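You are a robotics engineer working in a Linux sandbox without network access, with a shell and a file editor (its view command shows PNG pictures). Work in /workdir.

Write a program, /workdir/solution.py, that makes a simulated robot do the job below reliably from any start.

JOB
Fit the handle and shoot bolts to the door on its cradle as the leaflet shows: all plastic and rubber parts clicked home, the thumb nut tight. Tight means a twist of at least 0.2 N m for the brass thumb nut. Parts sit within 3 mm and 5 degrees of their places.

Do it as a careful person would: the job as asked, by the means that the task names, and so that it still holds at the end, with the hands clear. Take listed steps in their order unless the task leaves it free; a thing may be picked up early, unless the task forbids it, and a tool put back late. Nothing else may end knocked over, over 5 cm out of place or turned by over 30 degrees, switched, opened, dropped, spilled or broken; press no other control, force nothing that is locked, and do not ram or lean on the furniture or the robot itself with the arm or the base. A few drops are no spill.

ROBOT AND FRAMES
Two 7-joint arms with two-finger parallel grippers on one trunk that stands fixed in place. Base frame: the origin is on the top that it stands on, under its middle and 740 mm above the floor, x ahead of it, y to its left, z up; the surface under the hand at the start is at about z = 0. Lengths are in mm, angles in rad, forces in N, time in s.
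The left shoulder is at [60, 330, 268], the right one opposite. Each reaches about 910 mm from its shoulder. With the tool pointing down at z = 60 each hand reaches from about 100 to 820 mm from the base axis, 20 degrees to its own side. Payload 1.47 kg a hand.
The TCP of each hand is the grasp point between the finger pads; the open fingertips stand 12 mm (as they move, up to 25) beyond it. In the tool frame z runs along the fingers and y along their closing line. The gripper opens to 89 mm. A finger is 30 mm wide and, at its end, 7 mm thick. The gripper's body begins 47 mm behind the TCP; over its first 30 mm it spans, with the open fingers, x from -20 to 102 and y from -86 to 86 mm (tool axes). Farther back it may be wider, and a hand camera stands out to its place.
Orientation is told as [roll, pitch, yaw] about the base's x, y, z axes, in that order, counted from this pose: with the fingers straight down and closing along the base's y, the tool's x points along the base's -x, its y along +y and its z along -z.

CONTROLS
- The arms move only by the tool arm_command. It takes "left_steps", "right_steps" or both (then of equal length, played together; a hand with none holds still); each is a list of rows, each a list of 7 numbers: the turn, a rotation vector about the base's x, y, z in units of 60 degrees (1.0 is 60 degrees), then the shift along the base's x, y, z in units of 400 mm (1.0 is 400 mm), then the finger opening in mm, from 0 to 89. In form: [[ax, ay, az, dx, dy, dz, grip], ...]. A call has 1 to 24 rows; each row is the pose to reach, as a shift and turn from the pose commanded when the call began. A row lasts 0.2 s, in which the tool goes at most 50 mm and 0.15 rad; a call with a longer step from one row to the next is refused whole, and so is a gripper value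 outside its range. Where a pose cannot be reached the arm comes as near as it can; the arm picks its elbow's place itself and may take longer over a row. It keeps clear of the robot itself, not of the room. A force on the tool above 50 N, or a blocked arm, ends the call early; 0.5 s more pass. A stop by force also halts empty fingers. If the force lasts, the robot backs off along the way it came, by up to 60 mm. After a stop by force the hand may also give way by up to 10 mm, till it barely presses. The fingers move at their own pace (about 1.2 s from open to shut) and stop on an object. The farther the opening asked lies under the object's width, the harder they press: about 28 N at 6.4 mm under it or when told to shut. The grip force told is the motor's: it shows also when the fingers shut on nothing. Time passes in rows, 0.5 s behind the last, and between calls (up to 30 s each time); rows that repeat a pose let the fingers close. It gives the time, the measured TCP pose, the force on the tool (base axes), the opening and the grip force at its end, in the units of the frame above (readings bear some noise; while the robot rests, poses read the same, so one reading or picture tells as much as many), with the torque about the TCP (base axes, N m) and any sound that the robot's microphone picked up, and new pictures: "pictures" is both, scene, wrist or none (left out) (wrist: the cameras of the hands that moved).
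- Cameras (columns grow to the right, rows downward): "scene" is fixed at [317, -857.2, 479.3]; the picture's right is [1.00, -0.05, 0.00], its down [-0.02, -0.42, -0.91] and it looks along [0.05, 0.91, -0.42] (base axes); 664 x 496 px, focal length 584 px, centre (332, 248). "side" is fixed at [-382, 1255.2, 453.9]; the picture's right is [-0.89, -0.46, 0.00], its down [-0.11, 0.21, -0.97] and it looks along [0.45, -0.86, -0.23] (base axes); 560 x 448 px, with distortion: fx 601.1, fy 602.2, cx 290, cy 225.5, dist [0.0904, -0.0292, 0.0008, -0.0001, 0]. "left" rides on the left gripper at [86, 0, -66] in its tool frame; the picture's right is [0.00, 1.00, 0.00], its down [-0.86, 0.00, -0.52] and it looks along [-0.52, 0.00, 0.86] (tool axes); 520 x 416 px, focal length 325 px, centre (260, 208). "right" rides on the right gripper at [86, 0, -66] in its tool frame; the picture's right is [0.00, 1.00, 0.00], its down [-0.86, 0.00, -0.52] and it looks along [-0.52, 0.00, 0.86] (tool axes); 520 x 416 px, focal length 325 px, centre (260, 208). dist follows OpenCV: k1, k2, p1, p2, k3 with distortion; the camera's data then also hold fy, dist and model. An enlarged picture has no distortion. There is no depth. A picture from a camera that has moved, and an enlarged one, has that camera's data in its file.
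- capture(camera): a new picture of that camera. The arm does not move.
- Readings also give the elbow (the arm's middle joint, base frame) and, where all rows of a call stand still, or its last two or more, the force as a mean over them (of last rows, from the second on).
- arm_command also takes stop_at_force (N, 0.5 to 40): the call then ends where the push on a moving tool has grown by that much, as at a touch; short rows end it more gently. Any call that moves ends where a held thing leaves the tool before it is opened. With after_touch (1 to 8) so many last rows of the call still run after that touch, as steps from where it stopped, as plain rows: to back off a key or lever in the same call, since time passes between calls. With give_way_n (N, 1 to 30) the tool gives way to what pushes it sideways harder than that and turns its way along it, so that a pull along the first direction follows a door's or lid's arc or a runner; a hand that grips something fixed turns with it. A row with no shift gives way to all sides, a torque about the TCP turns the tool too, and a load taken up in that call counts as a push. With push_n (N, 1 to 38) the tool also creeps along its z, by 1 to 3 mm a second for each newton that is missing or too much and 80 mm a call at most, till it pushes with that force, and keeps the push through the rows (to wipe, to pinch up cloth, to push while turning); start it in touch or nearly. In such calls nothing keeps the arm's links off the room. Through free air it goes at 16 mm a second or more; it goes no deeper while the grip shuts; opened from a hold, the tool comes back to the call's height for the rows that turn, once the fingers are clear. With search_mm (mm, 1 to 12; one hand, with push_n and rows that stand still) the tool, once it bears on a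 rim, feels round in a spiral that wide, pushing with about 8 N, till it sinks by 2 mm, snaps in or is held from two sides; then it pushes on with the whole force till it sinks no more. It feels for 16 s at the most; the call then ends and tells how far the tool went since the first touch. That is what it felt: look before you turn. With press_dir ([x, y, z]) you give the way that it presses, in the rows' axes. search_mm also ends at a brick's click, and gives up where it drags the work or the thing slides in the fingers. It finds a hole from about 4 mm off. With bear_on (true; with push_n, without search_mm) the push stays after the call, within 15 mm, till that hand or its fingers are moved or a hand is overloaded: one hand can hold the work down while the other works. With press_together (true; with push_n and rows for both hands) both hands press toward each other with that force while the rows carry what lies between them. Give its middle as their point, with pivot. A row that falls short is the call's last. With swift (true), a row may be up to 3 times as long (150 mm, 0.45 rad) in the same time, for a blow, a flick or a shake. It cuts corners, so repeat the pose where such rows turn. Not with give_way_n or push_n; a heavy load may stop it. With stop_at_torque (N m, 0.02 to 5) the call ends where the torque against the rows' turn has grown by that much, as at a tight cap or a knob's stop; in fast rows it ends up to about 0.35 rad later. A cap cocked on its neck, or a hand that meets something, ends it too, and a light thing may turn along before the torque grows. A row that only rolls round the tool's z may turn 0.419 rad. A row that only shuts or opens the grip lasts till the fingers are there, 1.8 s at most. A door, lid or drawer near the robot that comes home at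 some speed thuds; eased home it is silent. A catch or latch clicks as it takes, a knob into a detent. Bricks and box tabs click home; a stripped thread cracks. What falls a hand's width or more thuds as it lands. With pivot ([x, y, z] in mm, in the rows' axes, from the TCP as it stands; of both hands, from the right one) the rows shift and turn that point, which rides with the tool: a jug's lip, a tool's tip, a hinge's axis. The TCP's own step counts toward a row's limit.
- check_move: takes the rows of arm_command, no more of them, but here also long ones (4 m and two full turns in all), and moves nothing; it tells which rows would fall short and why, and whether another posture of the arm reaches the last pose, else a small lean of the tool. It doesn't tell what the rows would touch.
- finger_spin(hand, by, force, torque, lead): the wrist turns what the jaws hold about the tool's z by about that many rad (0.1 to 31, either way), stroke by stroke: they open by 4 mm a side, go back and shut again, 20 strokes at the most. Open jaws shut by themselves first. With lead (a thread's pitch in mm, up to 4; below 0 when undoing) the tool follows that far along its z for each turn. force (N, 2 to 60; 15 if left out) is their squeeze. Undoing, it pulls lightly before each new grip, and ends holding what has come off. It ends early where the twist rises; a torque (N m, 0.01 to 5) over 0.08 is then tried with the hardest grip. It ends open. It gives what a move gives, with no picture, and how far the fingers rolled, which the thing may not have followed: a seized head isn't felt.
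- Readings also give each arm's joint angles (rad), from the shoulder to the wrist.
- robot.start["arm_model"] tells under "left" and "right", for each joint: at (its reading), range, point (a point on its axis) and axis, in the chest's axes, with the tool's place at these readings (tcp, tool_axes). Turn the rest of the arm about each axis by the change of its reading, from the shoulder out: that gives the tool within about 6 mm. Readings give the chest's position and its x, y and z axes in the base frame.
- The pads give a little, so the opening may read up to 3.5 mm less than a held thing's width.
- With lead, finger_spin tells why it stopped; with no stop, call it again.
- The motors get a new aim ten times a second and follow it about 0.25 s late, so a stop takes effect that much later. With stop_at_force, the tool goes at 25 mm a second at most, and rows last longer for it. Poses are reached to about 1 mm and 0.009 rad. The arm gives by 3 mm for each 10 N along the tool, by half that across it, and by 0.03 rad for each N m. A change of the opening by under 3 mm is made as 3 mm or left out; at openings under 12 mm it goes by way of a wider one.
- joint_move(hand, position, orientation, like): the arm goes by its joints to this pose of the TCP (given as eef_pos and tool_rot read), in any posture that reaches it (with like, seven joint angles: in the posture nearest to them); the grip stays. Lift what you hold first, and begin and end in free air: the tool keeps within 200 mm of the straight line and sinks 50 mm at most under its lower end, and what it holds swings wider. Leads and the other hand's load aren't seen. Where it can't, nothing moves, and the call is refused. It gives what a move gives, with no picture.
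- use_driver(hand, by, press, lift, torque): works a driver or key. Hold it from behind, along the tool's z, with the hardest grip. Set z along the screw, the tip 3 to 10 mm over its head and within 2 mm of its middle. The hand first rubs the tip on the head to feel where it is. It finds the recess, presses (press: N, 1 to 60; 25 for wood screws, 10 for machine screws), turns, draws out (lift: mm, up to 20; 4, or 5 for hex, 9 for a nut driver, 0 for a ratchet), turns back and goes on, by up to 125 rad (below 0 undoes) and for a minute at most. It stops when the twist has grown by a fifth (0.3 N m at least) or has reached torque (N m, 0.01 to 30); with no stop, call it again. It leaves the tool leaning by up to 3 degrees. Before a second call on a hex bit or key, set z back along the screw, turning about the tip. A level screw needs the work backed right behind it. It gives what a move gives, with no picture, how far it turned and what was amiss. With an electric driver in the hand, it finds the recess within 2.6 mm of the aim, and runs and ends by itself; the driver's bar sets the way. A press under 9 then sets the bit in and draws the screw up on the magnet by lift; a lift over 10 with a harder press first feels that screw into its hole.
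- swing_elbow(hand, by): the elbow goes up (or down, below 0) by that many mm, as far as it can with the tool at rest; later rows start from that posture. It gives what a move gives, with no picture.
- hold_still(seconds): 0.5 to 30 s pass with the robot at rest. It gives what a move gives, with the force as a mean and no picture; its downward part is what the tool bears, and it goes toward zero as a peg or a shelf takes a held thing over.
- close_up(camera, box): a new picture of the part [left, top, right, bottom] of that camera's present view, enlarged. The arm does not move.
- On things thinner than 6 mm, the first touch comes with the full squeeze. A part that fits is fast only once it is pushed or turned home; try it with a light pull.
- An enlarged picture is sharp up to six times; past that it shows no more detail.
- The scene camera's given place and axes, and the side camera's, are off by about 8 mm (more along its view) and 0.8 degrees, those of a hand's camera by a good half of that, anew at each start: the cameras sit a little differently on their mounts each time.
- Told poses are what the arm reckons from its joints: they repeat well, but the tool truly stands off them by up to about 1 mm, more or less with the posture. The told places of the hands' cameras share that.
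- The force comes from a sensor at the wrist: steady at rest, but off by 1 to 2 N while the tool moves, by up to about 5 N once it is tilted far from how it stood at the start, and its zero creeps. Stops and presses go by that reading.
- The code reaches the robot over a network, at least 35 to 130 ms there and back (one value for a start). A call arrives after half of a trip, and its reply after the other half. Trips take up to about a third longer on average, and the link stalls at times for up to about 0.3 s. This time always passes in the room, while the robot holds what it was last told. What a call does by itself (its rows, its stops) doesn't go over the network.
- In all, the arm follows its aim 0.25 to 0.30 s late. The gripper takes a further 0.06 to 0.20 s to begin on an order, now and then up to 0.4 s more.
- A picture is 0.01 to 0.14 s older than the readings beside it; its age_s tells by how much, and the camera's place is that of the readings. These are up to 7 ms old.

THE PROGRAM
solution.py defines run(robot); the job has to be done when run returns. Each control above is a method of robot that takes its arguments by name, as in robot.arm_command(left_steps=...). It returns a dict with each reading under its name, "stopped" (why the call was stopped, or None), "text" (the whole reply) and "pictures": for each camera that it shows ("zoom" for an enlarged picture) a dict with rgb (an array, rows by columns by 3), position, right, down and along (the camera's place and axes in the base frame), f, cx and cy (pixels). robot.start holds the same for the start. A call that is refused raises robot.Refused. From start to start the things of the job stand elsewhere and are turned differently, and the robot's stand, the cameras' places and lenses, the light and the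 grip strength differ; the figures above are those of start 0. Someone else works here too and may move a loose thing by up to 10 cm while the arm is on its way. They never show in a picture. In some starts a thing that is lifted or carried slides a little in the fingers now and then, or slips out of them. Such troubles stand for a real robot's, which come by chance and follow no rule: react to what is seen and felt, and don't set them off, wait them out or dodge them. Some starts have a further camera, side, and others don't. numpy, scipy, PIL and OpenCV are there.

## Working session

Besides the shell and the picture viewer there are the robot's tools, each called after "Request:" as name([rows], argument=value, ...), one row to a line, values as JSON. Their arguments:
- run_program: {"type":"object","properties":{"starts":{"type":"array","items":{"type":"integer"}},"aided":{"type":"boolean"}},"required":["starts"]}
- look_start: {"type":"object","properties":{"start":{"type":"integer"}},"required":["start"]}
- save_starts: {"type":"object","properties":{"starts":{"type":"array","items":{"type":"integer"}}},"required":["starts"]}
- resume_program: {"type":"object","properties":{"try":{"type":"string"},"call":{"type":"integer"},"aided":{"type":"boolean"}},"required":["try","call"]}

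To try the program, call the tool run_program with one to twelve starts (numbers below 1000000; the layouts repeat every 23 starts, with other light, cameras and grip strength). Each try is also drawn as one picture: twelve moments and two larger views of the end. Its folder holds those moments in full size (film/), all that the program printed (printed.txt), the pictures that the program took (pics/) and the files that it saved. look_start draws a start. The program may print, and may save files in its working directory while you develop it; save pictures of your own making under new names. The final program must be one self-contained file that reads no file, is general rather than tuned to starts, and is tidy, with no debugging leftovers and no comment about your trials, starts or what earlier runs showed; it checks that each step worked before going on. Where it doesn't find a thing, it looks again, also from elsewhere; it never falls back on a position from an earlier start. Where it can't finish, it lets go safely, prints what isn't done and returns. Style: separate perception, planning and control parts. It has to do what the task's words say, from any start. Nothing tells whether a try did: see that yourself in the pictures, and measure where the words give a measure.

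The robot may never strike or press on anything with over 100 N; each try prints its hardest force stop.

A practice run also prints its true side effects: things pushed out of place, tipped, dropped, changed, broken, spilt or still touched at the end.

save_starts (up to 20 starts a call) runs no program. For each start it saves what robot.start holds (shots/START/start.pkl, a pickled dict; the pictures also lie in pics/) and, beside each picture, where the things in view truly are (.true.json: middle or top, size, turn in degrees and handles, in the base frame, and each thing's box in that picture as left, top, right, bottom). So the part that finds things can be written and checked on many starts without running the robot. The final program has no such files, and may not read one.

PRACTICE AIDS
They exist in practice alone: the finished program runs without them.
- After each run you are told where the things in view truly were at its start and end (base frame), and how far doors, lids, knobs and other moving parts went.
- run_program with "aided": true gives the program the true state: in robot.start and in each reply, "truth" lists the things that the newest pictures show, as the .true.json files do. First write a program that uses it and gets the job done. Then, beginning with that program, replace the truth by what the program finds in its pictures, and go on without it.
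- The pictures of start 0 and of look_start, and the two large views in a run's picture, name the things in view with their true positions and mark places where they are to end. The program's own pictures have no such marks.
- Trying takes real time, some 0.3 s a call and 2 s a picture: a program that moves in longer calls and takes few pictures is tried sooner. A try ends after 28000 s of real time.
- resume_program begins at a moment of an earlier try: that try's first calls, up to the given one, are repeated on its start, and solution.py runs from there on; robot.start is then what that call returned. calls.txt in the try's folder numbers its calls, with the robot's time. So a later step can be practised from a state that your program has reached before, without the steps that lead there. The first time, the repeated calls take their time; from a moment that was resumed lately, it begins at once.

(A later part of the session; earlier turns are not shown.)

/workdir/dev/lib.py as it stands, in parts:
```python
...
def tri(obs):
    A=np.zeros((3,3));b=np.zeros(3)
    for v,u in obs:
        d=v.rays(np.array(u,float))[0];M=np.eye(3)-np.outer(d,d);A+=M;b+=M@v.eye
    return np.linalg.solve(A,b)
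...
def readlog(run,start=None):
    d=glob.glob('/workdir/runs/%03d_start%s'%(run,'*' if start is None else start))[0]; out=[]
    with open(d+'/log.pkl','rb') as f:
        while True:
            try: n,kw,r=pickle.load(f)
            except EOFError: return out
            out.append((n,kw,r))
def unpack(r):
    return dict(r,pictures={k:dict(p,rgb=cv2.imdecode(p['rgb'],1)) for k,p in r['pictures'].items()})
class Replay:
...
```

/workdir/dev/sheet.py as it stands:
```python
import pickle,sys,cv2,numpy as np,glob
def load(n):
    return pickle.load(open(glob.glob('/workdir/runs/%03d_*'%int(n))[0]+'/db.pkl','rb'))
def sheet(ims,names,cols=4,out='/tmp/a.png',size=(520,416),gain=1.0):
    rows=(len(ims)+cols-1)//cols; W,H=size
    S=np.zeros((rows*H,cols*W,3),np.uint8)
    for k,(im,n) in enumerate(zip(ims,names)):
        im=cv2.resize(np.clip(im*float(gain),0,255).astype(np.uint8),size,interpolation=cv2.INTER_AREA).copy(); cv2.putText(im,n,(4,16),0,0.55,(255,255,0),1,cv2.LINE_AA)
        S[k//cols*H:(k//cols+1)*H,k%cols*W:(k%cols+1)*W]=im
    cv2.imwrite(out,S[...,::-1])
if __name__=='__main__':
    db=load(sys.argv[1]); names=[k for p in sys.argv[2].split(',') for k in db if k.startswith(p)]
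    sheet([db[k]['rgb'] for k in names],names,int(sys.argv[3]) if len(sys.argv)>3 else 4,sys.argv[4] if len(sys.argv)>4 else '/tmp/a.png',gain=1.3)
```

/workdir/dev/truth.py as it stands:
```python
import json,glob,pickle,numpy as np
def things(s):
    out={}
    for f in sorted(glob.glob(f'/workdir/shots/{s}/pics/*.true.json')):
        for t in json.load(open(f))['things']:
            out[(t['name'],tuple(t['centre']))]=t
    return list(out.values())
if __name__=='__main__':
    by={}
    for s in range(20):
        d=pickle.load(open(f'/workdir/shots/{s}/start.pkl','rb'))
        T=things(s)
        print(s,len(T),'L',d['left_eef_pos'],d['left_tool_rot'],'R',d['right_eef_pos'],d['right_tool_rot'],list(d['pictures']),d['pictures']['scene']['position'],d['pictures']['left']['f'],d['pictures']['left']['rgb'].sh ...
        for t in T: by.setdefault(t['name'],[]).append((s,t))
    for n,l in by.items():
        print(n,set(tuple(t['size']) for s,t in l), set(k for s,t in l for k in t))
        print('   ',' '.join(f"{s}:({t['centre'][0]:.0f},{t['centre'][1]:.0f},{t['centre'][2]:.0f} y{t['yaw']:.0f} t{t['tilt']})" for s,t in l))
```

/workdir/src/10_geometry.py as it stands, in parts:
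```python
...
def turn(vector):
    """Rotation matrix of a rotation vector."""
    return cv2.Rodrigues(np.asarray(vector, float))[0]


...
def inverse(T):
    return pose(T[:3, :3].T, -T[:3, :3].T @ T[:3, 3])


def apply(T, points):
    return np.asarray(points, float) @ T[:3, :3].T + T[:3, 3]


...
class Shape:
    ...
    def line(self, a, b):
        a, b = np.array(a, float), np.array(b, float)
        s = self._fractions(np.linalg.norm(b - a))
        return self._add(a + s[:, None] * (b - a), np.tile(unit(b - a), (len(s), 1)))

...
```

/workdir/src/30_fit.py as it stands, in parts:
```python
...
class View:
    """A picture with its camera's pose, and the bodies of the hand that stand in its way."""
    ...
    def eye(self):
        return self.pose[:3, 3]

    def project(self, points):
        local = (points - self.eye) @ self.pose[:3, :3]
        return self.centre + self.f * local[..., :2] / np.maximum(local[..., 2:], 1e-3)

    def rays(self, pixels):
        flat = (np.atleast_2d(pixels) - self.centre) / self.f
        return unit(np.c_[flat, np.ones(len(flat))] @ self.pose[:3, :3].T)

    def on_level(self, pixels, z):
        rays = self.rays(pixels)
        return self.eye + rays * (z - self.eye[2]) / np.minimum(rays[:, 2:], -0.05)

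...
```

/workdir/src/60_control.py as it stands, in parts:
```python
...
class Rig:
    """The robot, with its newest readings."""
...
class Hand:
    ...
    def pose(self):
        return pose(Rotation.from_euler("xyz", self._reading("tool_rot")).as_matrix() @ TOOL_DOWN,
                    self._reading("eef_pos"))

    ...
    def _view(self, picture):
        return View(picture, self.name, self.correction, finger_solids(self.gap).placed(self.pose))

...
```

View /tmp/a.png

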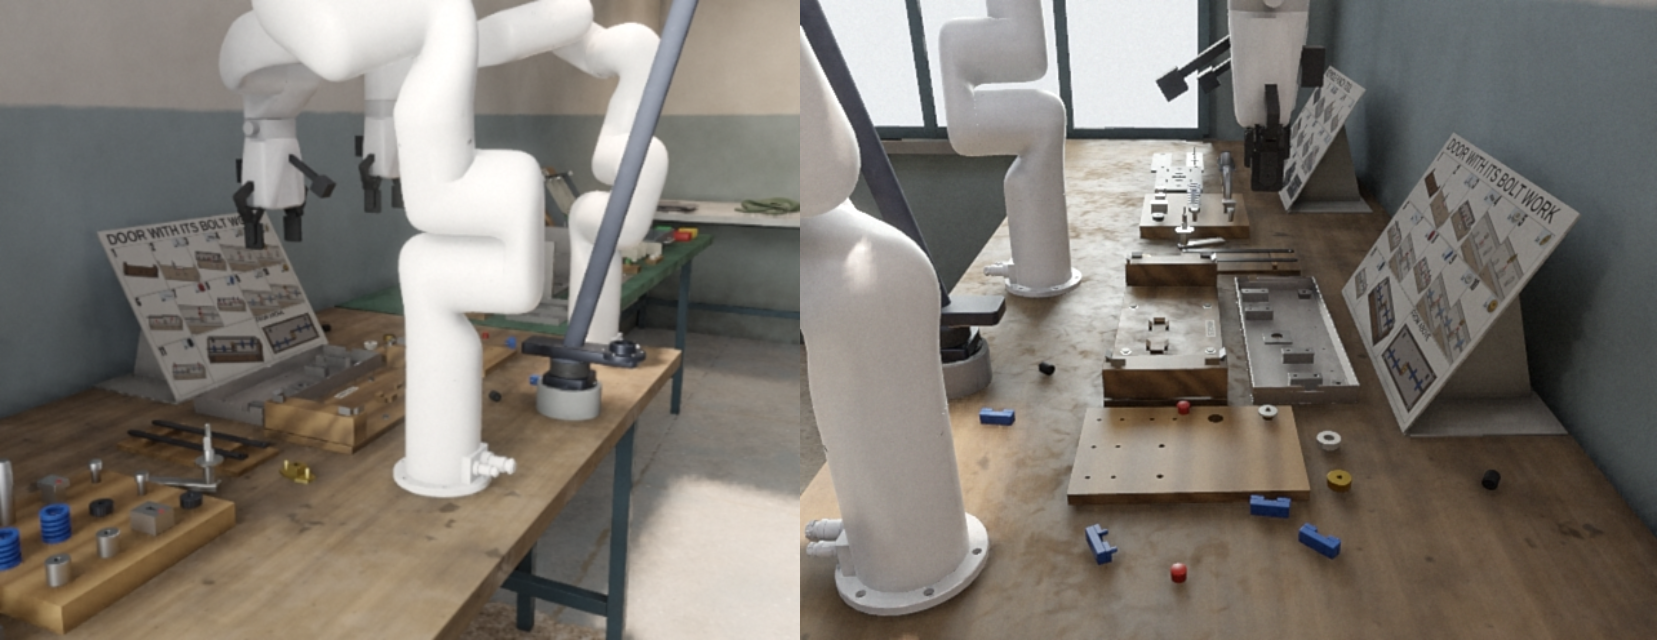

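```bash
cd /workdir && cat > /tmp/q2.py <<'EOF'
import sys; sys.path.insert(0,'/workdir/dev')
from lib import *
d=pickle.load(open('shots/0/start.pkl','rb'))
v=View(d['pictures']['scene'],'scene'); s=View(d['pictures']['side'],'side')
for u in ((1655,535),(1400,240),(1530,390)): print(v.on_level(np.array([u[0]-800,u[1]])/1.29,0))
def S(u): return np.array(u)/1.4286
def C(u): return np.array([u[0]-800,u[1]])/1.29
print('base',s.on_level(S((540,410)),0),s.on_level(S((600,410)),0),s.on_level(S((570,419)),0),v.on_level(C((991,378)),0),v.on_level(C((960,393)),0))
print('bracket tip',tri([(s,S((523,341))),(v,C((1003,300)))]))
print('pole foot',tri([(s,S((576,345))),(v,C((935,300)))]))
print('pole line',[ (s.eye+s.rays(S(u))[0]*(0-s.eye[1])/s.rays(S(u))[0][1]).round() for u in ((576,345),(685,0),(640,345),(523,341),(570,390))])
# wall in all shots: draw lines at x=740,760,780
ims=[]
for k in range(0,20,2):
    d=pickle.load(open('shots/%d/start.pkl'%k,'rb')); v=View(d['pictures']['scene'],'scene'); im=v.rgb.copy()
    for x,c in ((740,(255,0,0)),(780,(0,255,0))):
        a,b=v.project(np.array([(x,-300,0),(x,1000,0.)])); cv2.line(im,tuple(a.astype(int)),tuple(b.astype(int)),c,1)
    ims.append(im[100:,330:])
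sheet(ims,[str(k) for k in range(0,20,2)],5,'/tmp/a.png',(300,356),1.0)
EOF
python /tmp/q2.py
```

```text
[[ 747.12 -320.94    0.  ]]
[[732.25 540.82   0.  ]]
[[742.87 -49.7    0.  ]]
base [[32.82 19.22 -0.  ]] [[-51.48 -24.44  -0.  ]] [[-21.85  37.49  -0.  ]] [[55.09 18.05  0.  ]] [[ 25.16 -18.98   0.  ]]
bracket tip [ 75.41  15.79 108.45]
pole foot [ -9.8   18.57 111.12]
pole line [array([-15.,   0., 108.]), array([-143.,    0.,  604.]), array([-113.,    0.,  120.]), array([ 72.,   0., 104.]), array([-9.,  0., 34.])]
```

View /tmp/a.png

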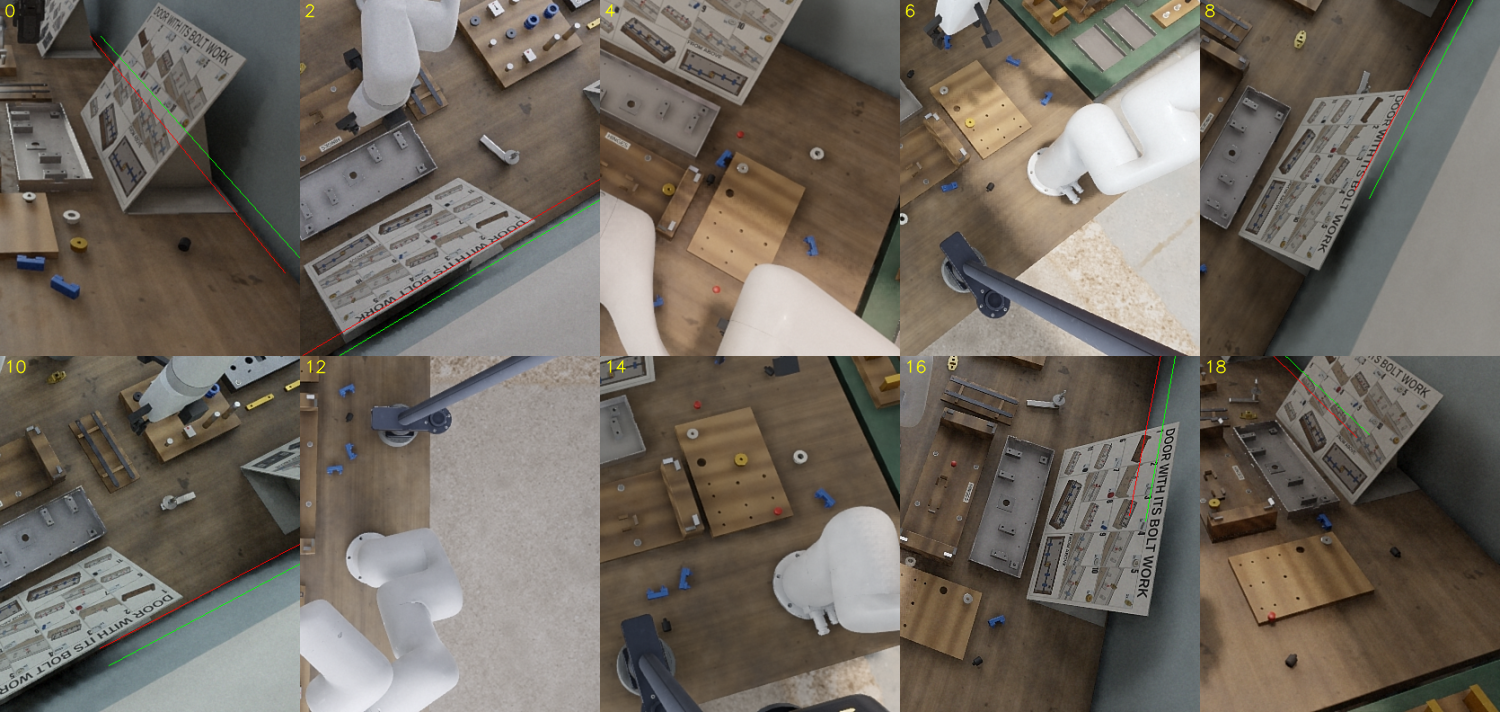

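```bash
cd /workdir && python dev/v.py 20 1 0 800 0 | grep -v "route (inf\|the .* tool went" | cut -c1-190 | awk '!s[substr($0,5,60)]++' | head -70; python dev/v.py 20 1 596 612 2 | cut -c1-200
```

```text
31   mount [0.26 0.04 0.08] [2.1  0.42 0.06] [442.1 -166.0 0.0 y1.5 t0.0] spread 0.51
31   < calibrate [442.1 -166.0 0.0 y1.5 t0.0] 0.9s
67   mount [ 0.28 -0.09  0.17] [7.61 6.04 4.37] [441.5 -164.2 0.0 y1.5 t0.0] spread 1.02
67   < calibrate [441.5 -164.2 0.0 y1.5 t0.0] 1.0s
70 done: look at the bench
  < route (0.80 Grip(l [395.4 87.3 79.7 y-153.3 t179.6] w8/24 room54.1 hold[-0.0, 0.0, 53.0]) Grip(l [259.6 -174.5 91.0 y0.1 t180.0] w8/17 room44.0 hold[-0.0, 0.0, 53.0] -> [259.6 -174.5 12.
116 done: put the handle into its nest
153 done: lay the door on the cradle
  < route (1.34 Grip(r [174.4 -628.8 30.6 y30.0 t179.8] w26/42 room5.0 hold[0.0, -4.0, 0.0]) Grip(r [259.6 -178.5 86.1 y90.1 t180.0] w26/35 room2.5 hold[0.0, -4.0, -0.0] -> [259.6 -174.5 60.
  < placement Grip(r [255.3 -168.1 91.4 y120.0 t168.6] w26/35 room5.7 hold[-0.4, 2.7, 5.8]) 0.0s
  < placement None 0.0s
  < placement Grip(r [445.6 -172.9 29.1 y45.0 t179.5] w26/35 room3.4 hold[-1.0, -2.2, -2.5]) 0.0s
  < route (0.73 Grip(r [446.1 -174.0 30.8 y45.0 t179.9] w26/42 room5.2 hold[0.0, -4.0, 0.0]) Grip(r [259.6 -178.5 86.1 y90.1 t180.0] w26/35 room2.5 hold[0.0, -4.0, -0.0] -> [259.6 -174.5 60.
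#146 t216.3 arm_c {'press_dir': [0, 0, -1], 'push_n': 37, 'give_way_n': 2} r 264.4,-175.4,90.5 -0.013,0.007,-1.571 F-2.9,-1.1,37.8 g19.6/4  {'heard': 'snap'}
#147 t217.3 arm_c  r 256.6,-180.6,122.5 -0.027,-0.009,-1.571 F0.3,-0.2,0.3 g12.9/0 STOP 2 (right hand): the held thing left the tool
217 done: click the bush home
  < route (1.51 Grip(r [297.7 219.4 23.7 y81.4 t179.8] w54/70 room0.9 hold[-0.0, -2.0, 1.0]) Grip(r [259.6 -176.5 90.2 y90.1 t180.0] w54/63 room13.5 hold[-0.0, -2.0, 1.0] -> [259.6 -174.5 66
245 done: put the crank on the spindle
  < route (1.48 Grip(r [173.6 77.3 42.4 y-160.5 t179.9] w12/28 room9.8 hold[62.0, -0.0, 3.9]) Grip(r [240.0 -113.7 98.2 y-89.8 t180.0] w12/21 room2.4 hold[62.0, -0.0, 3.9] -> [240.2 -175.7 7
272 done: put a shoot bolt on its pin
  < route (0.63 Grip(r [157.9 120.1 42.5 y-160.3 t179.9] w12/28 room9.9 hold[62.0, 0.0, -0.1]) Grip(r [280.1 -237.5 98.2 y89.9 t180.0] w12/21 room2.4 hold[62.0, -0.0, -0.1] -> [280.2 -175.5 
  < placement Grip(r [279.2 -237.3 99.7 y89.8 t179.2] w12/21 room3.9 hold[62.1, -0.9, 1.4]) 0.0s
  < route (1.65 Grip(r [496.0 -415.2 27.7 y135.0 t179.9] w14/30 room2.0 hold[-0.0, 8.0, 2.0]) Grip(r [232.2 -175.7 104.2 y-179.9 t180.0] w14/23 room4.5 hold[0.0, 8.0, 2.0] -> [240.2 -175.7 7
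#228 t326.4 arm_c {'press_dir': [0, 0, -1], 'push_n': 37, 'give_way_n': 2} r 237.0,-173.5,108.7 0.012,-0.016,0.0 F-3.9,-2.8,37.5 g0.0/22  {'heard': 'snap'}
327 done: click a clip home
  < route (1.48 Grip(r [477.6 -387.9 27.7 y150.0 t179.9] w14/30 room2.0 hold[-0.0, -8.0, 2.0]) Grip(r [288.2 -175.5 104.2 y-179.9 t180.0] w14/23 room4.5 hold[0.0, -8.0, 2.0] -> [280.2 -175.5
#250 t353.9 arm_c {'press_dir': [0, 0, -1], 'push_n': 37, 'give_way_n': 2} r 288.4,-174.7,108.5 0.009,0.031,0.008 F-2.7,-1.8,37.1 g0.0/22  {'heard': 'snap'}
  < route (14.36 Grip(r [468.2 -570.8 27.8 y13.2 t179.9] w38/54 room3.0 hold[0.0, -4.0, -1.6]) Grip(r [523.9 -625.8 28.8 y30.0 t180.0] w38/47 room4.0 hold[0.0, -4.0, -1.6] -> [522.5 -626.5 8
  < route (10.15 Grip(r [501.0 -639.0 27.4 y30.0 t120.2] w38/54 room2.4 hold[0.0, 7.9, 4.1]) Grip(r [230.1 -564.1 43.0 y-90.0 t150.0] w38/47 room1.1 hold[0.0, 7.9, 4.1] -> [230.1 -543.8 17.4
#279 joint_move REFUSED it found no way there; nothing moved
  < placement None 0.1s
  < placement Grip(r [448.6 -0.3 30.4 y89.6 t120.9] w38/47 room5.3 hold[0.6, 9.7, 1.9]) 0.1s
  < placement Grip(r [229.4 -574.6 49.3 y-90.0 t153.3] w38/47 room10.3 hold[0.7, 19.7, 9.8]) 0.0s
  < placement Grip(r [229.0 -513.0 43.2 y-90.1 t149.7] w38/47 room1.2 hold[1.0, 10.8, 4.4]) 0.1s
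  < route (1.59 Grip(r [231.1 -487.4 44.2 y-0.6 t179.4] w14/30 room4.4 hold[-0.0, 0.0, 4.6]) Grip(r [279.7 -244.5 103.0 y0.1 t180.0] w14/23 room3.3 hold[0.0, -0.0, 4.6] -> [279.7 -244.5 72.7
#327 t449.0 arm_c {'press_dir': [0, 0, -1], 'push_n': 37, 'give_way_n': 2} r 280.4,-244.9,107.6 0.0,0.005,-3.135 F-3.6,-3.3,38.1 g0.0/22  {'heard': 'snap'}
450 done: click a bolt guide home
  < route (18.18 Grip(l [169.0 -371.7 28.5 y-161.9 t169.9] w38/54 room1.8 hold[-0.0, 3.0, 6.9]) Grip(l [448.0 20.3 29.5 y-90.0 t170.0] w38/47 room2.8 hold[0.0, 3.0, 6.9] -> [448.0 22.9 8.0 y
480 == recover left
482 there is no free way for the left hand
  < route (21.84 Grip(l [162.1 -373.9 33.8 y18.1 t169.9] w38/54 room7.1 hold[0.0, 2.4, 14.1]) Grip(l [448.0 13.1 34.8 y90.0 t170.0] w38/47 room8.1 hold[-0.0, 2.4, 14.1] -> [448.0 22.9 8.0 y-
497 the left hand did not get there: None
  < route (27.25 Grip(r [126.3 -151.2 29.8 y-8.4 t130.3] w38/54 room3.0 hold[0.0, 6.8, 2.0]) Grip(r [279.8 -337.2 93.7 y-89.9 t140.0] w38/47 room4.5 hold[0.0, 6.8, 2.0] -> [279.8 -314.5 72.7
  < route (17.03 Grip(l [144.5 -153.9 28.5 y171.7 t169.7] w38/54 room1.8 hold[-0.0, 3.0, 6.9]) Grip(l [448.0 20.3 29.5 y-90.0 t170.0] w38/47 room2.8 hold[0.0, 3.0, 6.9] -> [448.0 22.9 8.0 y1
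  < placement Grip(l [447.5 17.0 30.0 y-90.1 t172.0] w38/47 room3.5 hold[0.4, 2.6, 9.4]) 0.0s
  < route (12.89 Grip(r [447.6 -3.9 27.3 y89.8 t120.2] w38/54 room2.4 hold[0.0, 7.9, 4.1]) Grip(r [230.1 -564.1 43.0 y-90.0 t150.0] w38/47 room1.1 hold[0.0, 7.9, 4.1] -> [230.1 -543.8 17.4 y
  < route (1.16 Grip(r [231.1 -539.9 44.2 y0.0 t179.2] w14/30 room4.4 hold[0.0, 0.0, 4.6]) Grip(r [279.8 -314.5 103.0 y0.1 t180.0] w14/23 room3.3 hold[0.0, -0.0, 4.6] -> [279.8 -314.5 72.7 y
#412 t592.8 arm_c {'press_dir': [0, 0, -1], 'push_n': 37, 'give_way_n': 2} r 283.0,-315.4,107.6 -0.003,0.002,3.14 F-2.8,0.8,37.2 g0.0/22  {'heard': 'snap'}
596 == make_room bolt guide@[339.3 -398.0 7.0 y-11.9 t90.1] (B[239.6 -104.6 70.2 y0.1 t0.0])
  < route (0.95 Grip(r [410.8 -434.8 46.8 y-105.0 t179.8] w22/38 room7.1 hold[0.0, -0.0, 0.5]) Grip(r [436.0 -76.0 26.9 y-15.0 t180.0] w22/31 room1.2 hold[0.0, 0.0, 0.5] -> [436.0 -76.0 0.7 
#422 t606.6 arm_c  r 413.8,-434.6,52.2 -0.002,-0.007,1.307 F-0.3,-1.2,1.3 g0.0/23 STOP 1 (right hand): the force on the tool passed its limit at 50 N (the readings are from after the stop)
607 == recover right
608 the fingers don't hold the washer as they should
611 == make_room bolt guide@[339.7 -398.2 8.3 y-11.6 t90.1] (B[239.6 -104.6 70.2 y0.1 t0.0])
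  < route (0.89 Grip(r [410.3 -434.3 48.1 y-15.0 t179.0] w22/38 room8.3 hold[-0.0, 0.0, 2.5]) Grip(r [436.0 -76.0 26.9 y15.0 t180.0] w22/31 room1.2 hold[0.0, -0.0, 2.5] -> [436.0 -76.0 3.7 y
  < route (19.50 Grip(l [169.0 -371.7 28.5 y-161.9 t169.9] w38/54 room1.8 hold[-0.0, 3.0, 6.9]) Grip(l [448.0 20.3 29.5 y-90.0 t170.0] w38/47 room2.8 hold[0.0, 3.0, 6.9] -> [448.0 22.9 8.0 y
  < route (23.15 Grip(l [162.1 -373.9 33.8 y18.1 t169.9] w38/54 room7.1 hold[0.0, 2.4, 14.1]) Grip(l [448.0 13.1 34.8 y90.0 t170.0] w38/47 room8.1 hold[-0.0, 2.4, 14.1] -> [448.0 22.9 8.0 y-
661 == make_room bolt guide@[339.6 -398.3 7.8 y-11.6 t90.4] (B[239.6 -104.6 70.2 y0.1 t0.0])
661 no way was found to take the bolt guide
668 == make_room bolt guide@[339.7 -398.1 8.3 y-11.7 t90.8] (B[239.6 -104.6 70.2 y0.1 t0.0])
  < route (21.50 Grip(l [169.0 -371.7 28.5 y-161.9 t169.9] w38/54 room1.8 hold[-0.0, 3.0, 6.9]) Grip(l [448.0 20.3 29.5 y-90.0 t170.0] w38/47 room2.8 hold[0.0, 3.0, 6.9] -> [448.0 22.9 8.0 y
  < route (25.15 Grip(l [162.1 -373.9 33.8 y18.1 t169.9] w38/54 room7.1 hold[0.0, 2.4, 14.1]) Grip(l [448.0 13.1 34.8 y90.0 t170.0] w38/47 room8.1 hold[-0.0, 2.4, 14.1] -> [448.0 22.9 8.0 y-
703 == make_room bolt guide@[339.6 -398.1 7.9 y-11.8 t90.4] (B[239.6 -104.6 70.2 y0.1 t0.0])
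711 == make_room bolt guide@[339.7 -398.4 7.7 y-11.6 t90.4] (B[239.6 -104.6 70.2 y0.1 t0.0])
  < route (23.50 Grip(l [169.0 -371.7 28.5 y-161.9 t169.9] w38/54 room1.8 hold[-0.0, 3.0, 6.9]) Grip(l [448.0 20.3 29.5 y-90.0 t170.0] w38/47 room2.8 hold[0.0, 3.0, 6.9] -> [448.0 22.9 8.0 y
  < route (27.15 Grip(l [162.1 -373.9 33.8 y18.1 t169.9] w38/54 room7.1 hold[0.0, 2.4, 14.1]) Grip(l [448.0 13.1 34.8 y90.0 t170.0] w38/47 room8.1 hold[-0.0, 2.4, 14.1] -> [448.0 22.9 8.0 y-
745 == make_room bolt guide@[339.5 -398.1 8.1 y-11.8 t90.1] (B[239.6 -104.6 70.2 y0.1 t0.0])
751 == make_room bolt guide@[339.6 -398.0 8.1 y-11.8 t89.6] (B[239.6 -104.6 70.2 y0.1 t0.0])
  < route (25.50 Grip(l [169.0 -371.7 28.5 y-161.9 t169.9] w38/54 room1.8 hold[-0.0, 3.0, 6.9]) Grip(l [448.0 20.3 29.5 y-90.0 t170.0] w38/47 room2.8 hold[0.0, 3.0, 6.9] -> [448.0 22.9 8.0 y
  < route (29.15 Grip(l [162.1 -373.9 33.8 y18.1 t169.9] w38/54 room7.1 hold[0.0, 2.4, 14.1]) Grip(l [448.0 13.1 34.8 y90.0 t170.0] w38/47 room8.1 hold[-0.0, 2.4, 14.1] -> [448.0 22.9 8.0 y-
#416 t597.3 joint  r 404.3,-428.6,128.7 0.002,0.25,2.355 F0.5,-1.1,1.1 g0.0/22
  > pose_from_one Fit([410.8 -434.8 20.6 y-0.0 t0.2] s0.75 n163) f112 share (1.00) misfit 1.6
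  < route (0.95 Grip(r [410.8 -434.8 46.8 y-105.0 t179.8] w22/38 room7.1 hold[0.0, -0.0, 0.5]) Grip(r [436.0 -76.0 26.9 y-15.0 t180.0] w22/31 room1.2 hold[0.0, 0.0, 0.5] -> [436.0 -76.0 0.7 y-105.0 t0
  < route (0.95 Grip(r [410.8 -434.8 46.8 y-105.0 t179.8] w22/38 room7.1 hold[0.0, -0.0, 0.5]) Grip(r [436.0 -76.0 26.9 y-15.0 t180.0] w22/31 room1.2 hold[0.0, 0.0, 0.5] -> [436.0 -76.0 0.7 y-105.0 t0
#418 t600.6 joint  r 410.8,-435.1,101.2 -0.002,0.0,1.306 F0.5,-1.1,1.0 g0.0/22
#419 t602.0 arm_c  r 410.8,-435.0,101.1 -0.002,0.0,1.307 F0.4,-1.0,1.0 g38.1/0
  > fit Fit([411.4 -434.3 20.6 y165.0 t0.2] s0.85 n155) f113 share (0.96) misfit 0.7
#421 t604.9 arm_c {'stop_at_force': 5} r 411.6,-434.2,46.9 -0.002,0.0,1.309 F0.5,-1.3,1.0 g38.1/0
#422 t606.6 arm_c  r 413.8,-434.6,52.2 -0.002,-0.007,1.307 F-0.3,-1.2,1.3 g0.0/23 STOP 1 (right hand): the force on the tool passed its limit at 50 N (the readings are from after the stop)
607 == recover right
#423 t607.6 arm_c  r 412.9,-434.2,91.0 -0.003,-0.007,1.307 F0.3,-1.0,0.9 g0.0/23 
608 the fingers don't hold the washer as they should
608 == inspect bolt guide@[339.3 -398.0 7.0 y-11.9 t90.1]
#424 t608.9 joint  r 340.6,-389.2,124.3 -0.002,0.25,1.573 F0.7,-1.1,1.2 g0.0/23 
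  > pose_from_one Fit([339.7 -397.7 7.0 y-11.7 t90.0] s0.71 n249) f114 share (0.91) misfit 0.5
#426 t611.0 joint  r 311.9,-404.1,120.5 0.001,-0.051,0.262 F0.4,-1.2,1.0 g0.0/23 
  > pose_from_two Fit([339.7 -398.2 8.3 y-11.6 t90.1] s0.70 n539) f115 f116 share (0.90 0.99) misfit 1.4
  < route (inf None None) 0.0s
  < route (inf None None) 0.0s
611 == make_room bolt guide@[339.7 -398.2 8.3 y-11.6 t90.1] (B[239.6 -104.6 70.2 y0.1 t0.0])
611 == inspect washer@[413.8 -434.8 27.4 y164.9 t0.4]
```

```bash
cd /workdir && grep -n -i "washer" dev/p*.py | cut -c1-260; grep -il washer runs/01*/out.txt; python - <<'EOF'
import sys; sys.path.insert(0,'/workdir/dev')
from lib import *
log=readlog(20,1)
print(log[422][1]); print(log[422][2]['text'][:900])
ims=[cv2.imread(f)[...,::-1] for p in ('f112*','f113*') for f in glob.glob('runs/020_start1/'+p)]
sheet(ims,['a','b'],2,'/tmp/a.png',(520,416),1)
EOF
```

```text
dev/p5.py:33:    S=washer_shape(); T=locate(R,S,at(394,-122,21),'washer',[.002,.002,.001,3,3,.3],yaws=(0.8,1.6),width=50)
runs/016_start0/out.txt
{'right_steps': [[0.0, 0.0, 0.0, 0.0, 0.0, 0.0, 0.0]]}
time: 606.6
left_eef_pos: [210.0, 661.3, 329.7]
left_tool_rot: [0.002, -0.002, -1.576]
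left_force: [0.5, 0.6, 0.0]
left_mean force: [0.55, 0.52, 0.23]
left_wrist_torque: [-0.1, 0.09, -0.01]
left_finger_gap: 47.2
left_gripper_force: 0.1
left_joint angles: [-1.11, -0.389, -0.03, 2.133, -0.01, 1.4, 0.429]
left_elbow: [30.9, 274.0, 559.0]
right_eef_pos: [413.8, -434.6, 52.2]
right_tool_rot: [-0.002, -0.007, 1.307]
right_force: [-0.3, -1.2, 1.3]
right_mean force: [-0.06, -0.95, 2.72]
right_wrist_torque: [0.17, -0.01, 0.0]
right_finger_gap: 0.0
right_gripper_force: 23.0
right_joint angles: [-0.305, 0.017, 0.014, 2.615, 0.014, 0.508, 1.531]
right_elbow: [114.8, -347.0, 559.9]
right joints allow a turn about the tool's z of: [1.396, -4.538]
chest position: [0.1, 0.1, 268.1]
chest axes: [[1.0, 0.0, 0.0001], [0.0, 1.0, -0.0001], [-0.0001, 0.0001, 1.0]]
stops so far: 1, the hardest at 50 N
stopped 
```

View /tmp/a.png

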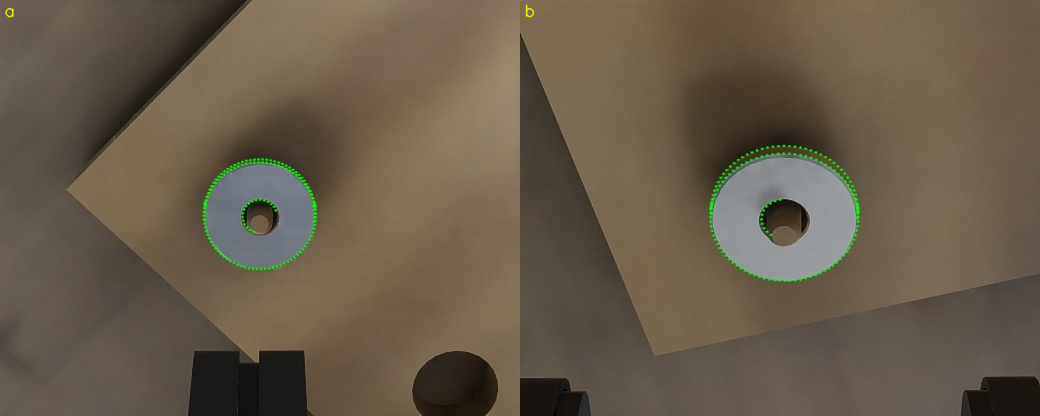

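```bash
cd /workdir && sed -n 28,43p dev/p5.py | cut -c1-240; grep -n -A14 "washer" runs/016_start0/out.txt | cut -c1-170 | head -50
```

```text
    f=fit(door_shape(),D,[v],[.001,.001,.002,1,1,.2],others=S.solids.placed(R.pose@held),reaches=(1.5,.8,.4)); show('door',f); draw(v,[(door_shape(),f.pose),(S,R.pose@held)],'a1')
    R.move(shifted(P,[0,0,-1]),stride=3,stop_at_force=3)
    if left(R,P)>4: press(R,3,push_n=8,search_mm=3,press_dir=[0,0,-1]); left(R,P)
    snap(R,'a2'); R.jaws(44); R.move(shifted(P,[0,0,60])); snap(R,'a3',200)
    presson(R,apply(goal,[0,0,12.8]),0,give_way_n=2)
    S=washer_shape(); T=locate(R,S,at(394,-122,21),'washer',[.002,.002,.001,3,3,.3],yaws=(0.8,1.6),width=50)
    G=tool(T[:3,3]+[0,0,-2+fingertip(22)],1.2); held=pick(R,S,T,G,36,'b0',110,50)
    goal=D@at(SPINDLE_X,0,30); P=tool([0,0,0],0); P=shifted(P,goal[:3,3]-apply(P,held[:3,3]))
    jm(R,shifted(P,[0,0,35])); R.move(shifted(P,[0,0,22])); snap(R,'b1'); R.move(shifted(P,[0,0,-1]),stride=4,stop_at_force=3)
    if left(R,P)>6: press(R,3,push_n=8,search_mm=3); left(R,P)
    R.jaws(36); R.move(shifted(P,[0,0,60]))
    S=nut_shape(); T=locate(R,S,at(457,-234,0),'nut',[.002,.002,.001,3,3,.3],yaws=(0.8,1.6),width=50)
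    G=tool(T[:3,3]+[0,0,4+fingertip(25)],1.2); held=pick(R,S,T,G,40,'c0',130,50)
    goal=D@at(SPINDLE_X,0,33); P=tool([0,0,0],1.5); P=shifted(P,goal[:3,3]-apply(P,held[:3,3]))
    jm(R,shifted(P,[0,0,35])); R.move(shifted(P,[0,0,19])); snap(R,'c1'); R.move(shifted(P,[0,0,-1]),stride=3,stop_at_force=3); left(R,P); snap(R,'c2')
    r=rig.call('finger_spin',hand='right',by=12,force=20,torque=0.3,lead=1); left(R,P); snap(R,'c3')
54:washer [ 393.36 -121.1    21.51] [-0.02 -0.   -0.  ] score 0.67 333
55-#43 t389.6 arm_c  r 395.1,-138.3,130.7 -0.004,0.003,1.597 F0.5,0.1,0.6 g36.0/0  
56-#44 t391.0 joint  r 393.8,-121.2,89.6 0.0,0.003,1.199 F0.2,0.2,0.8 g36.0/0  
57-#45 t392.2 arm_c  r 392.4,-121.0,45.9 0.0,0.003,1.2 F0.6,0.6,0.7 g36.0/0  
58-#46 t393.7 arm_c  r 393.4,-121.1,46.0 0.002,-0.005,1.201 F0.5,-0.1,1.0 g21.6/28  
59-#47 t395.1 arm_c  r 392.4,-121.1,154.9 0.0,0.002,1.201 F0.6,-0.1,0.7 g21.6/28  
60-inhand b0 [ 0.    0.   -0.   -0.19  0.05  0.3 ] score 0.83 129
61-#49 t401.0 joint  r 259.1,126.4,141.7 -0.001,-0.002,0.0 F0.7,0.1,0.7 g21.6/28  
62-#50 t401.8 arm_c  r 259.3,125.6,127.7 -0.001,-0.002,0.0 F0.6,0.3,0.4 g21.6/28  
63-#52 t403.2 arm_c {'stop_at_force': 3} r 259.4,126.2,122.8 -0.001,-0.002,0.0 F0.5,0.2,1.1 g21.6/28 STOP 4 (right hand): F 
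64-   off [ 0.12  0.32 16.43]
65-#53 t407.9 arm_c {'push_n': 8, 'search_mm': 3} r 259.7,125.1,106.8 0.005,-0.002,0.002 F0.9,0.2,1.7 g21.6/28 STOP 3 (right hand): it sank and bears again, or is held fr
66-   off [ 0.42 -0.78  0.43]
67-#54 t409.1 arm_c  r 259.7,125.0,106.7 0.003,0.0,0.002 F0.6,0.3,0.6 g35.6/0  
68-#55 t410.1 arm_c  r 259.1,125.4,166.0 0.005,0.0,0.002 F0.5,-0.1,0.4 g35.6/0  
```

```bash
cd /workdir && cat > /tmp/q3.py <<'EOF'
import sys; sys.path.insert(0,'/workdir/dev')
from lib import *
db=load(8); print([k for k in db][:80])
log=readlog(20,1); rp=Replay(log); rig=Rig(rp); rig.readings=log[416][2]; h=rig.hands[1]
h.correction=pose(turn(np.radians([0.26,0.04,0.08])),[2.1,.42,.06])
v=h._view(unpack(log[417][2])['pictures']['zoom'])
for u in ((194,351),(239,351),(259,351),(305,351),(240,363),(259,363)):
    r=v.rays(np.array(u,float))[0]; Ti=inverse(h.pose); e=apply(Ti,v.eye); r=Ti[:3,:3]@r
    print(u,[ (e+r*(x-e[0])/r[0]).round(1) for x in (13,15,16)])
EOF
python /tmp/q3.py
```

```text
['g0_89', 't0_89', 'g0_14', 't0_14', 'w0', 'g90_89', 't90_89', 'own89', 'g90_60', 't90_60', 'own60', 'g90_38', 't90_38', 'own38', 'g90_25', 't90_25', 'own25', 'g90_14', 't90_14', 'own14', 'g90_0', 't90_0', 'own0', 'w90', 'g-90_89', 't-90_89', 'g-90_14', 't-90_14', 'w-90']
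(194, 351) [array([13. , -7.2, 24.6]), array([15. , -6.9, 22.1]), array([16. , -6.8, 20.8])]
(239, 351) [array([13. , -2. , 24.5]), array([15. , -1.9, 22.1]), array([16. , -1.9, 20.8])]
(259, 351) [array([13. ,  0.3, 24.5]), array([15. ,  0.3, 22.1]), array([16. ,  0.3, 20.8])]
(305, 351) [array([13. ,  5.5, 24.5]), array([15. ,  5.4, 22. ]), array([16. ,  5.4, 20.8])]
(240, 363) [array([13. , -1.9, 22.4]), array([15. , -1.8, 20. ]), array([16. , -1.7, 18.8])]
(259, 363) [array([13. ,  0.3, 22.4]), array([15. ,  0.3, 20. ]), array([16. ,  0.3, 18.8])]
```

```bash
cd /workdir && cat > dev/refused.py <<'EOF'
import sys; sys.path.insert(0,'/workdir/dev')
from lib import *
for d in sys.argv[1:]:
    run,start=map(int,d.split(':')); log=readlog(run,start); last=log[0][2]
    for i,(n,kw,r) in enumerate(log):
        if isinstance(r,str):
            h=kw.get('hand','left'); print(d,i,h[0],np.round(last[h+'_eef_pos']).tolist(),np.round(last[h+'_joint angles'],1).tolist(),'->',np.round(kw.get('position',0)).tolist(),np.round(kw.get('like',0),1).tolist(),r[:30])
        elif 'left_eef_pos' in r:
            for k,v in r.items():
                if 'out of reach' in k: print(d,i,'SHORT',k[:5],v[:90])
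            last=r
EOF
python dev/refused.py 20:0 20:1 | awk '!s[substr($0,10,70)]++' | cut -c1-200 | grep -v SHORT;  python dev/refused.py 20:0 20:1 | grep SHORT | sed 's/.*row [0-9]*: //; s/;.*//' | sort | uniq -c
```

```text
20:0 152 r [258.0, 118.0, 150.0] [1.1, 0.2, 0.1, 2.1, -0.0, 0.9, -0.4] -> [224.0, 412.0, 133.0] [1.4, 1.0, 0.0, 0.9, -0.0, 1.0, 0.1] it found no way there; nothing
20:0 243 l [279.0, 60.0, 153.0] [0.8, -0.3, 0.1, 2.6, 0.1, 0.8, 2.4] -> [283.0, -352.0, 112.0] [1.3, 0.9, 0.0, 1.2, -0.2, 1.0, 0.9] it found no way there; nothing
20:0 319 r [408.0, -336.0, 87.0] [-0.5, -0.0, 0.0, 2.8, 1.6, 1.0, -2.7] -> [272.0, -141.0, 101.0] [0.5, -0.6, 0.0, 3.0, 0.9, 0.6, 1.4] it found no way there; nothing
20:0 369 r [378.0, -291.0, 88.0] [-0.4, 0.1, -0.1, 2.6, 1.1, 1.2, -2.7] -> [272.0, -141.0, 101.0] [0.5, -0.6, 0.0, 3.0, 0.9, 0.6, 1.4] it found no way there; nothing
20:0 418 l [582.0, 53.0, 211.0] [0.5, 0.4, -0.0, 1.5, -0.0, 1.2, 1.7] -> [219.0, -320.0, 83.0] [1.3, 0.8, 0.0, 1.2, -0.0, 1.1, 1.8] it found no way there; nothing
20:0 451 l [667.0, 155.0, 312.0] [0.5, 0.2, 0.0, 1.7, -0.9, 0.9, 1.7] -> [344.0, -352.0, 251.0] [1.3, 0.5, 0.0, 1.5, -1.4, 0.7, 1.8] it found no way there; nothing
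20:0 457 l [392.0, -314.0, 299.0] [1.0, 0.5, 0.3, 1.6, -1.4, 0.8, 1.7] -> [344.0, -352.0, 81.0] [1.3, 0.8, 0.0, 1.5, -1.7, 0.7, 2.2] it found no way there; nothing
20:0 462 l [387.0, -322.0, 313.0] [1.0, 0.5, 0.3, 1.5, -1.3, 0.8, 1.7] -> [344.0, -352.0, 81.0] [1.3, 0.8, 0.0, 1.5, -1.7, 0.7, 2.2] it found no way there; nothing
20:0 475 l [215.0, -290.0, 81.0] [1.3, 0.6, -0.1, 1.8, 1.0, 0.6, -2.4] -> [212.0, -207.0, 98.0] [1.2, 0.3, 0.0, 2.3, 2.6, 0.5, -2.8] it found no way there; nothing
20:0 489 l [211.0, -209.0, 93.0] [1.1, 0.3, 0.1, 2.3, 2.6, 0.6, -2.9] -> [135.0, -254.0, 114.0] [1.2, 0.4, 0.1, 2.0, 1.3, 0.7, -2.3] it found no way there; nothing
20:1 279 r [501.0, -638.0, 57.0] [-1.0, 0.6, 0.0, 2.0, 1.4, 1.1, -2.5] -> [230.0, -564.0, 101.0] [-1.1, -0.0, 0.0, 2.5, 0.2, 1.2, 0.3] it found no way there; nothing
20:1 333 l [584.0, -5.0, 240.0] [0.5, 0.5, 0.0, 1.4, 0.2, 1.2, -0.9] -> [173.0, -370.0, 125.0] [1.3, 0.9, 0.0, 1.0, 0.3, 1.2, -1.4] it found no way there; nothing
20:1 347 l [589.0, -13.0, 278.0] [0.5, 0.6, -0.0, 1.1, 0.1, 1.4, 1.2] -> [162.0, -374.0, 154.0] [1.4, 1.0, 0.0, 0.7, 0.2, 1.4, 1.7] it found no way there; nothing
20:1 444 l [587.0, -16.0, 277.0] [0.5, 0.6, -0.0, 1.1, 0.1, 1.4, 1.3] -> [162.0, -374.0, 154.0] [1.4, 1.0, 0.0, 0.7, 0.2, 1.4, 1.7] it found no way there; nothing
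20:1 466 l [586.0, -14.0, 278.0] [0.5, 0.6, -0.0, 1.1, 0.1, 1.4, 1.3] -> [162.0, -374.0, 154.0] [1.4, 1.0, 0.0, 0.7, 0.2, 1.4, 1.7] it found no way there; nothing
20:1 489 l [587.0, -16.0, 278.0] [0.5, 0.6, 0.0, 1.1, 0.1, 1.4, 1.3] -> [162.0, -374.0, 154.0] [1.4, 1.0, 0.0, 0.7, 0.2, 1.4, 1.7] it found no way there; nothing
20:1 510 l [588.0, -13.0, 277.0] [0.5, 0.6, -0.0, 1.1, 0.1, 1.4, 1.3] -> [162.0, -374.0, 154.0] [1.4, 1.0, 0.0, 0.7, 0.2, 1.4, 1.7] it found no way there; nothing
     10 the arm is stretched
     35 the arm would meet the other arm
```

```bash
cd /workdir && cat dev/t9.py | cut -c1-220; python - <<'EOF'
import sys; sys.path.insert(0,'/workdir/dev')
from truth import *
for s in (1,13,16):
    print(s,[(t['name'][-6:],t['centre'],t['yaw'],t['tilt']) for t in things(s)])
import json
print(json.load(open('/workdir/shots/1/pics/000_scene.true.json'))['things'][0])
EOF
```

```text
from t8 import *
def mkbench(s):
    L=pickle.load(open('/tmp/bench%d.pkl'%s,'rb')); b=Bench(); b.foreign=Solids(L[-1]); K={k.name:k for k in KINDS}
    for n,T,sc in L[:-1]:
        if n in K: b.add(K[n].shape,T,K[n],sc)
        else: setattr(b,n.lower(),b.add(globals()[n],T))
    class R: start=pickle.load(open('/workdir/shots/%d/start.pkl'%s,'rb'))
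    return b,Rig(R)
def seats(b,k):
    D=b.cradle.pose@at(z=52)
    return {HANDLE:[(D@at(-15,0,-40,-PI/2),.5)],BUSH:[(D@at(-15,0,6),2)],CRANK:[(D@at(-15,0,14),.5)],BOLT:[(D@at(-15-20*s,0,18.2,s*PI/2),3) for s in(1,-1)],CLIP:[(D@at(-15+20*s,0,22),2.5) for s in(1,-1)],
     GUIDE:[(D@at(x,y,18.2),2.5) for x,y in GUIDE_BOSSES],WASHER:[(D@at(-15,0,30),1)],NUT:[(D@at(-15,0,33),6)],BUFFER:[(D@at(x,y,12),2) for x,y in BUFFER_BOSSES]}[k]
def desc(g,k):
    h=inverse(g.tool)@g.part
    return '%s lean %.0f camz %.1f w%.0f/%.0f room %.1f'%(g.hand.name[0],np.degrees(angle(g.tool[:3,2],-Z)),g.tool[2,0],g.width,g.opening,g.room)
if __name__=='__main__':
 for k in KINDS: t=time.time(); print(k.name,len(holds_of(k).poses),'%.1fs'%(time.time()-t),end='; ')
 for s in map(int,sys.argv[1:]):
  b,rig=mkbench(s); print('START',s)
  for k in(HANDLE,BUSH,CRANK,BOLT,CLIP,GUIDE,WASHER,NUT,BUFFER):
    if k is BUSH:
        t=time.time(); g=Planner(b,rig.hands,[b.door]).door_grips(b.door.pose,b.cradle.pose@at(z=52)); print('door',[(x[:3,3].round().tolist(),round(np.degrees(angle(x[:3,2],-Z)))) for x in g.values()],'%.1fs'%(time.time
        for p in b.loose():
            if np.all(np.abs(apply(inverse(b.cradle.pose),p.middle)[:2])<(80,200)):
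                P=Planner(b,rig.hands,[p]); t=time.time(); c,a,z=P.route(p,P.spots(p.kind,p.middle)); print('  clear',p.kind.name,'%.1f'%c,desc(a,p.kind),'->',desc(z,p.kind),z.part[:3,3],'%.1fs'%(time.time()-t)); p.pose=
        b.door.pose=b.cradle.pose@at(z=52)
    for (T,rel),p in zip(seats(b,k),b.loose([k])):
        for hop in range(4):
            t=time.time(); P=Planner(b,rig.hands,[p]); goal=Berth(T,rel,25,b.door); c,a,z=P.route(p,[goal],P.stands(k))
            if c>14: print('   first %.1f'%c); c,a,z=P.route(p,[goal],P.stands(k)+P.spots(k,p.middle))
            if a is None: print('NO PLAN',k.name,p.middle); break
            hold=inverse(a.part)@a.tool
            print(k.name,p.middle.round(),'c%.1f'%c,desc(a,k),'->',desc(z,k),'goal' if z.berth is goal else z.part[:3,3].round(),'tip',apply(hold,fingertip(a.width)*Z).round(1),'%.1fs'%(time.time()-t)); p.pose=z.berth.po
            if z.berth is goal: break
        p.pose=T; p.loose=False
1 [('handle', [381.0, 114.0, 43.0], 117.0, 0), (' panel', [445.0, -166.0, 13.0], -89.0, 0), (' crank', [297.0, 222.0, 8.0], -99.0, 0), ('t bolt', [187.0, 131.0, 19.0], 20.0, 0), ('t bolt', [203.0, 88.0, 19.0], 20.0, 0), ('washer', [410.0, -436.0, 23.0], -90.0, 0), ('e bush', [177.0, -627.0, 7.0], 162.0, 0), ('n clip', [502.0, -420.0, 6.0], 119.0, 0), ('buffer', [104.0, -541.0, 8.0], 37.0, 90), ('n clip', [470.0, -384.0, 6.0], 123.0, 0), ('buffer', [160.0, -541.0, 8.0], -117.0, 90), (' guide', [143.0, -156.0, 7.0], 171.0, 90), (' guide', [339.0, -395.0, 7.0], 78.0, 90), (' guide', [168.0, -372.0, 7.0], -162.0, 90), (' guide', [463.0, -571.0, 7.0], -167.0, 90), ('mb nut', [529.0, -506.0, 7.0], 156.0, 0)]
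13 [('handle', [468.0, 129.0, 43.0], 117.0, 0), (' panel', [447.0, -173.0, 13.0], -87.0, 0), (' crank', [96.0, -146.0, 8.0], 153.0, 0), ('t bolt', [298.0, 176.0, 19.0], -6.0, 0), ('t bolt', [294.0, 130.0, 19.0], -6.0, 0), ('washer', [410.0, -436.0, 23.0], -90.0, 0), ('e bush', [475.0, -389.0, 7.0], 74.0, 0), ('n clip', [156.0, -236.0, 7.0], -120.0, 90), ('buffer', [118.0, -586.0, 8.0], -11.0, 90), ('n clip', [260.0, -605.0, 6.0], -93.0, 0), ('buffer', [525.0, -462.0, 8.0], 164.0, 90), (' guide', [63.0, -504.0, 7.0], 86.0, 90), (' guide', [319.0, -639.0, 7.0], -136.0, 90), (' guide', [551.0, -548.0, 7.0], 29.0, 90), (' guide', [597.0, -409.0, 7.0], 97.0, 90), ('mb nut', [259.0, -478.0, 21.0], -86.0, 0)]
16 [('handle', [458.0, -49.0, 43.0], -166.0, 0), (' panel', [455.0, -366.0, 13.0], -90.0, 0), (' crank', [172.0, -1.0, 8.0], -171.0, 0), ('t bolt', [286.0, -72.0, 19.0], -3.0, 0), ('t bolt', [283.0, -117.0, 19.0], -3.0, 0), ('washer', [410.0, -636.0, 23.0], -90.0, 0), ('e bush', [252.0, -599.0, 9.0], 74.0, 34), ('n clip', [273.0, -314.0, 18.0], 89.0, 0), ('buffer', [474.0, -762.0, 8.0], -130.0, 90), ('n clip', [96.0, -682.0, 6.0], -178.0, 0), ('buffer', [191.0, -609.0, 11.0], 168.0, 108), (' guide', [227.0, -823.0, 7.0], -140.0, 90), (' guide', [148.0, -512.0, 7.0], 32.0, 90), (' guide', [494.0, -662.0, 7.0], 130.0, 90), (' guide', [42.0, -499.0, 7.0], -107.0, 90), ('mb nut', [254.0, -731.0, 21.0], 43.0, 0)]
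{'name': 'door handle', 'centre': [381.0, 114.0, 43.0], 'size': [97.0, 34.0, 86.0], 'yaw': 117.0, 'tilt': 0, 'foot_top_z': [0.0, 86.0], 'box': [422, 158, 435, 191]}
```

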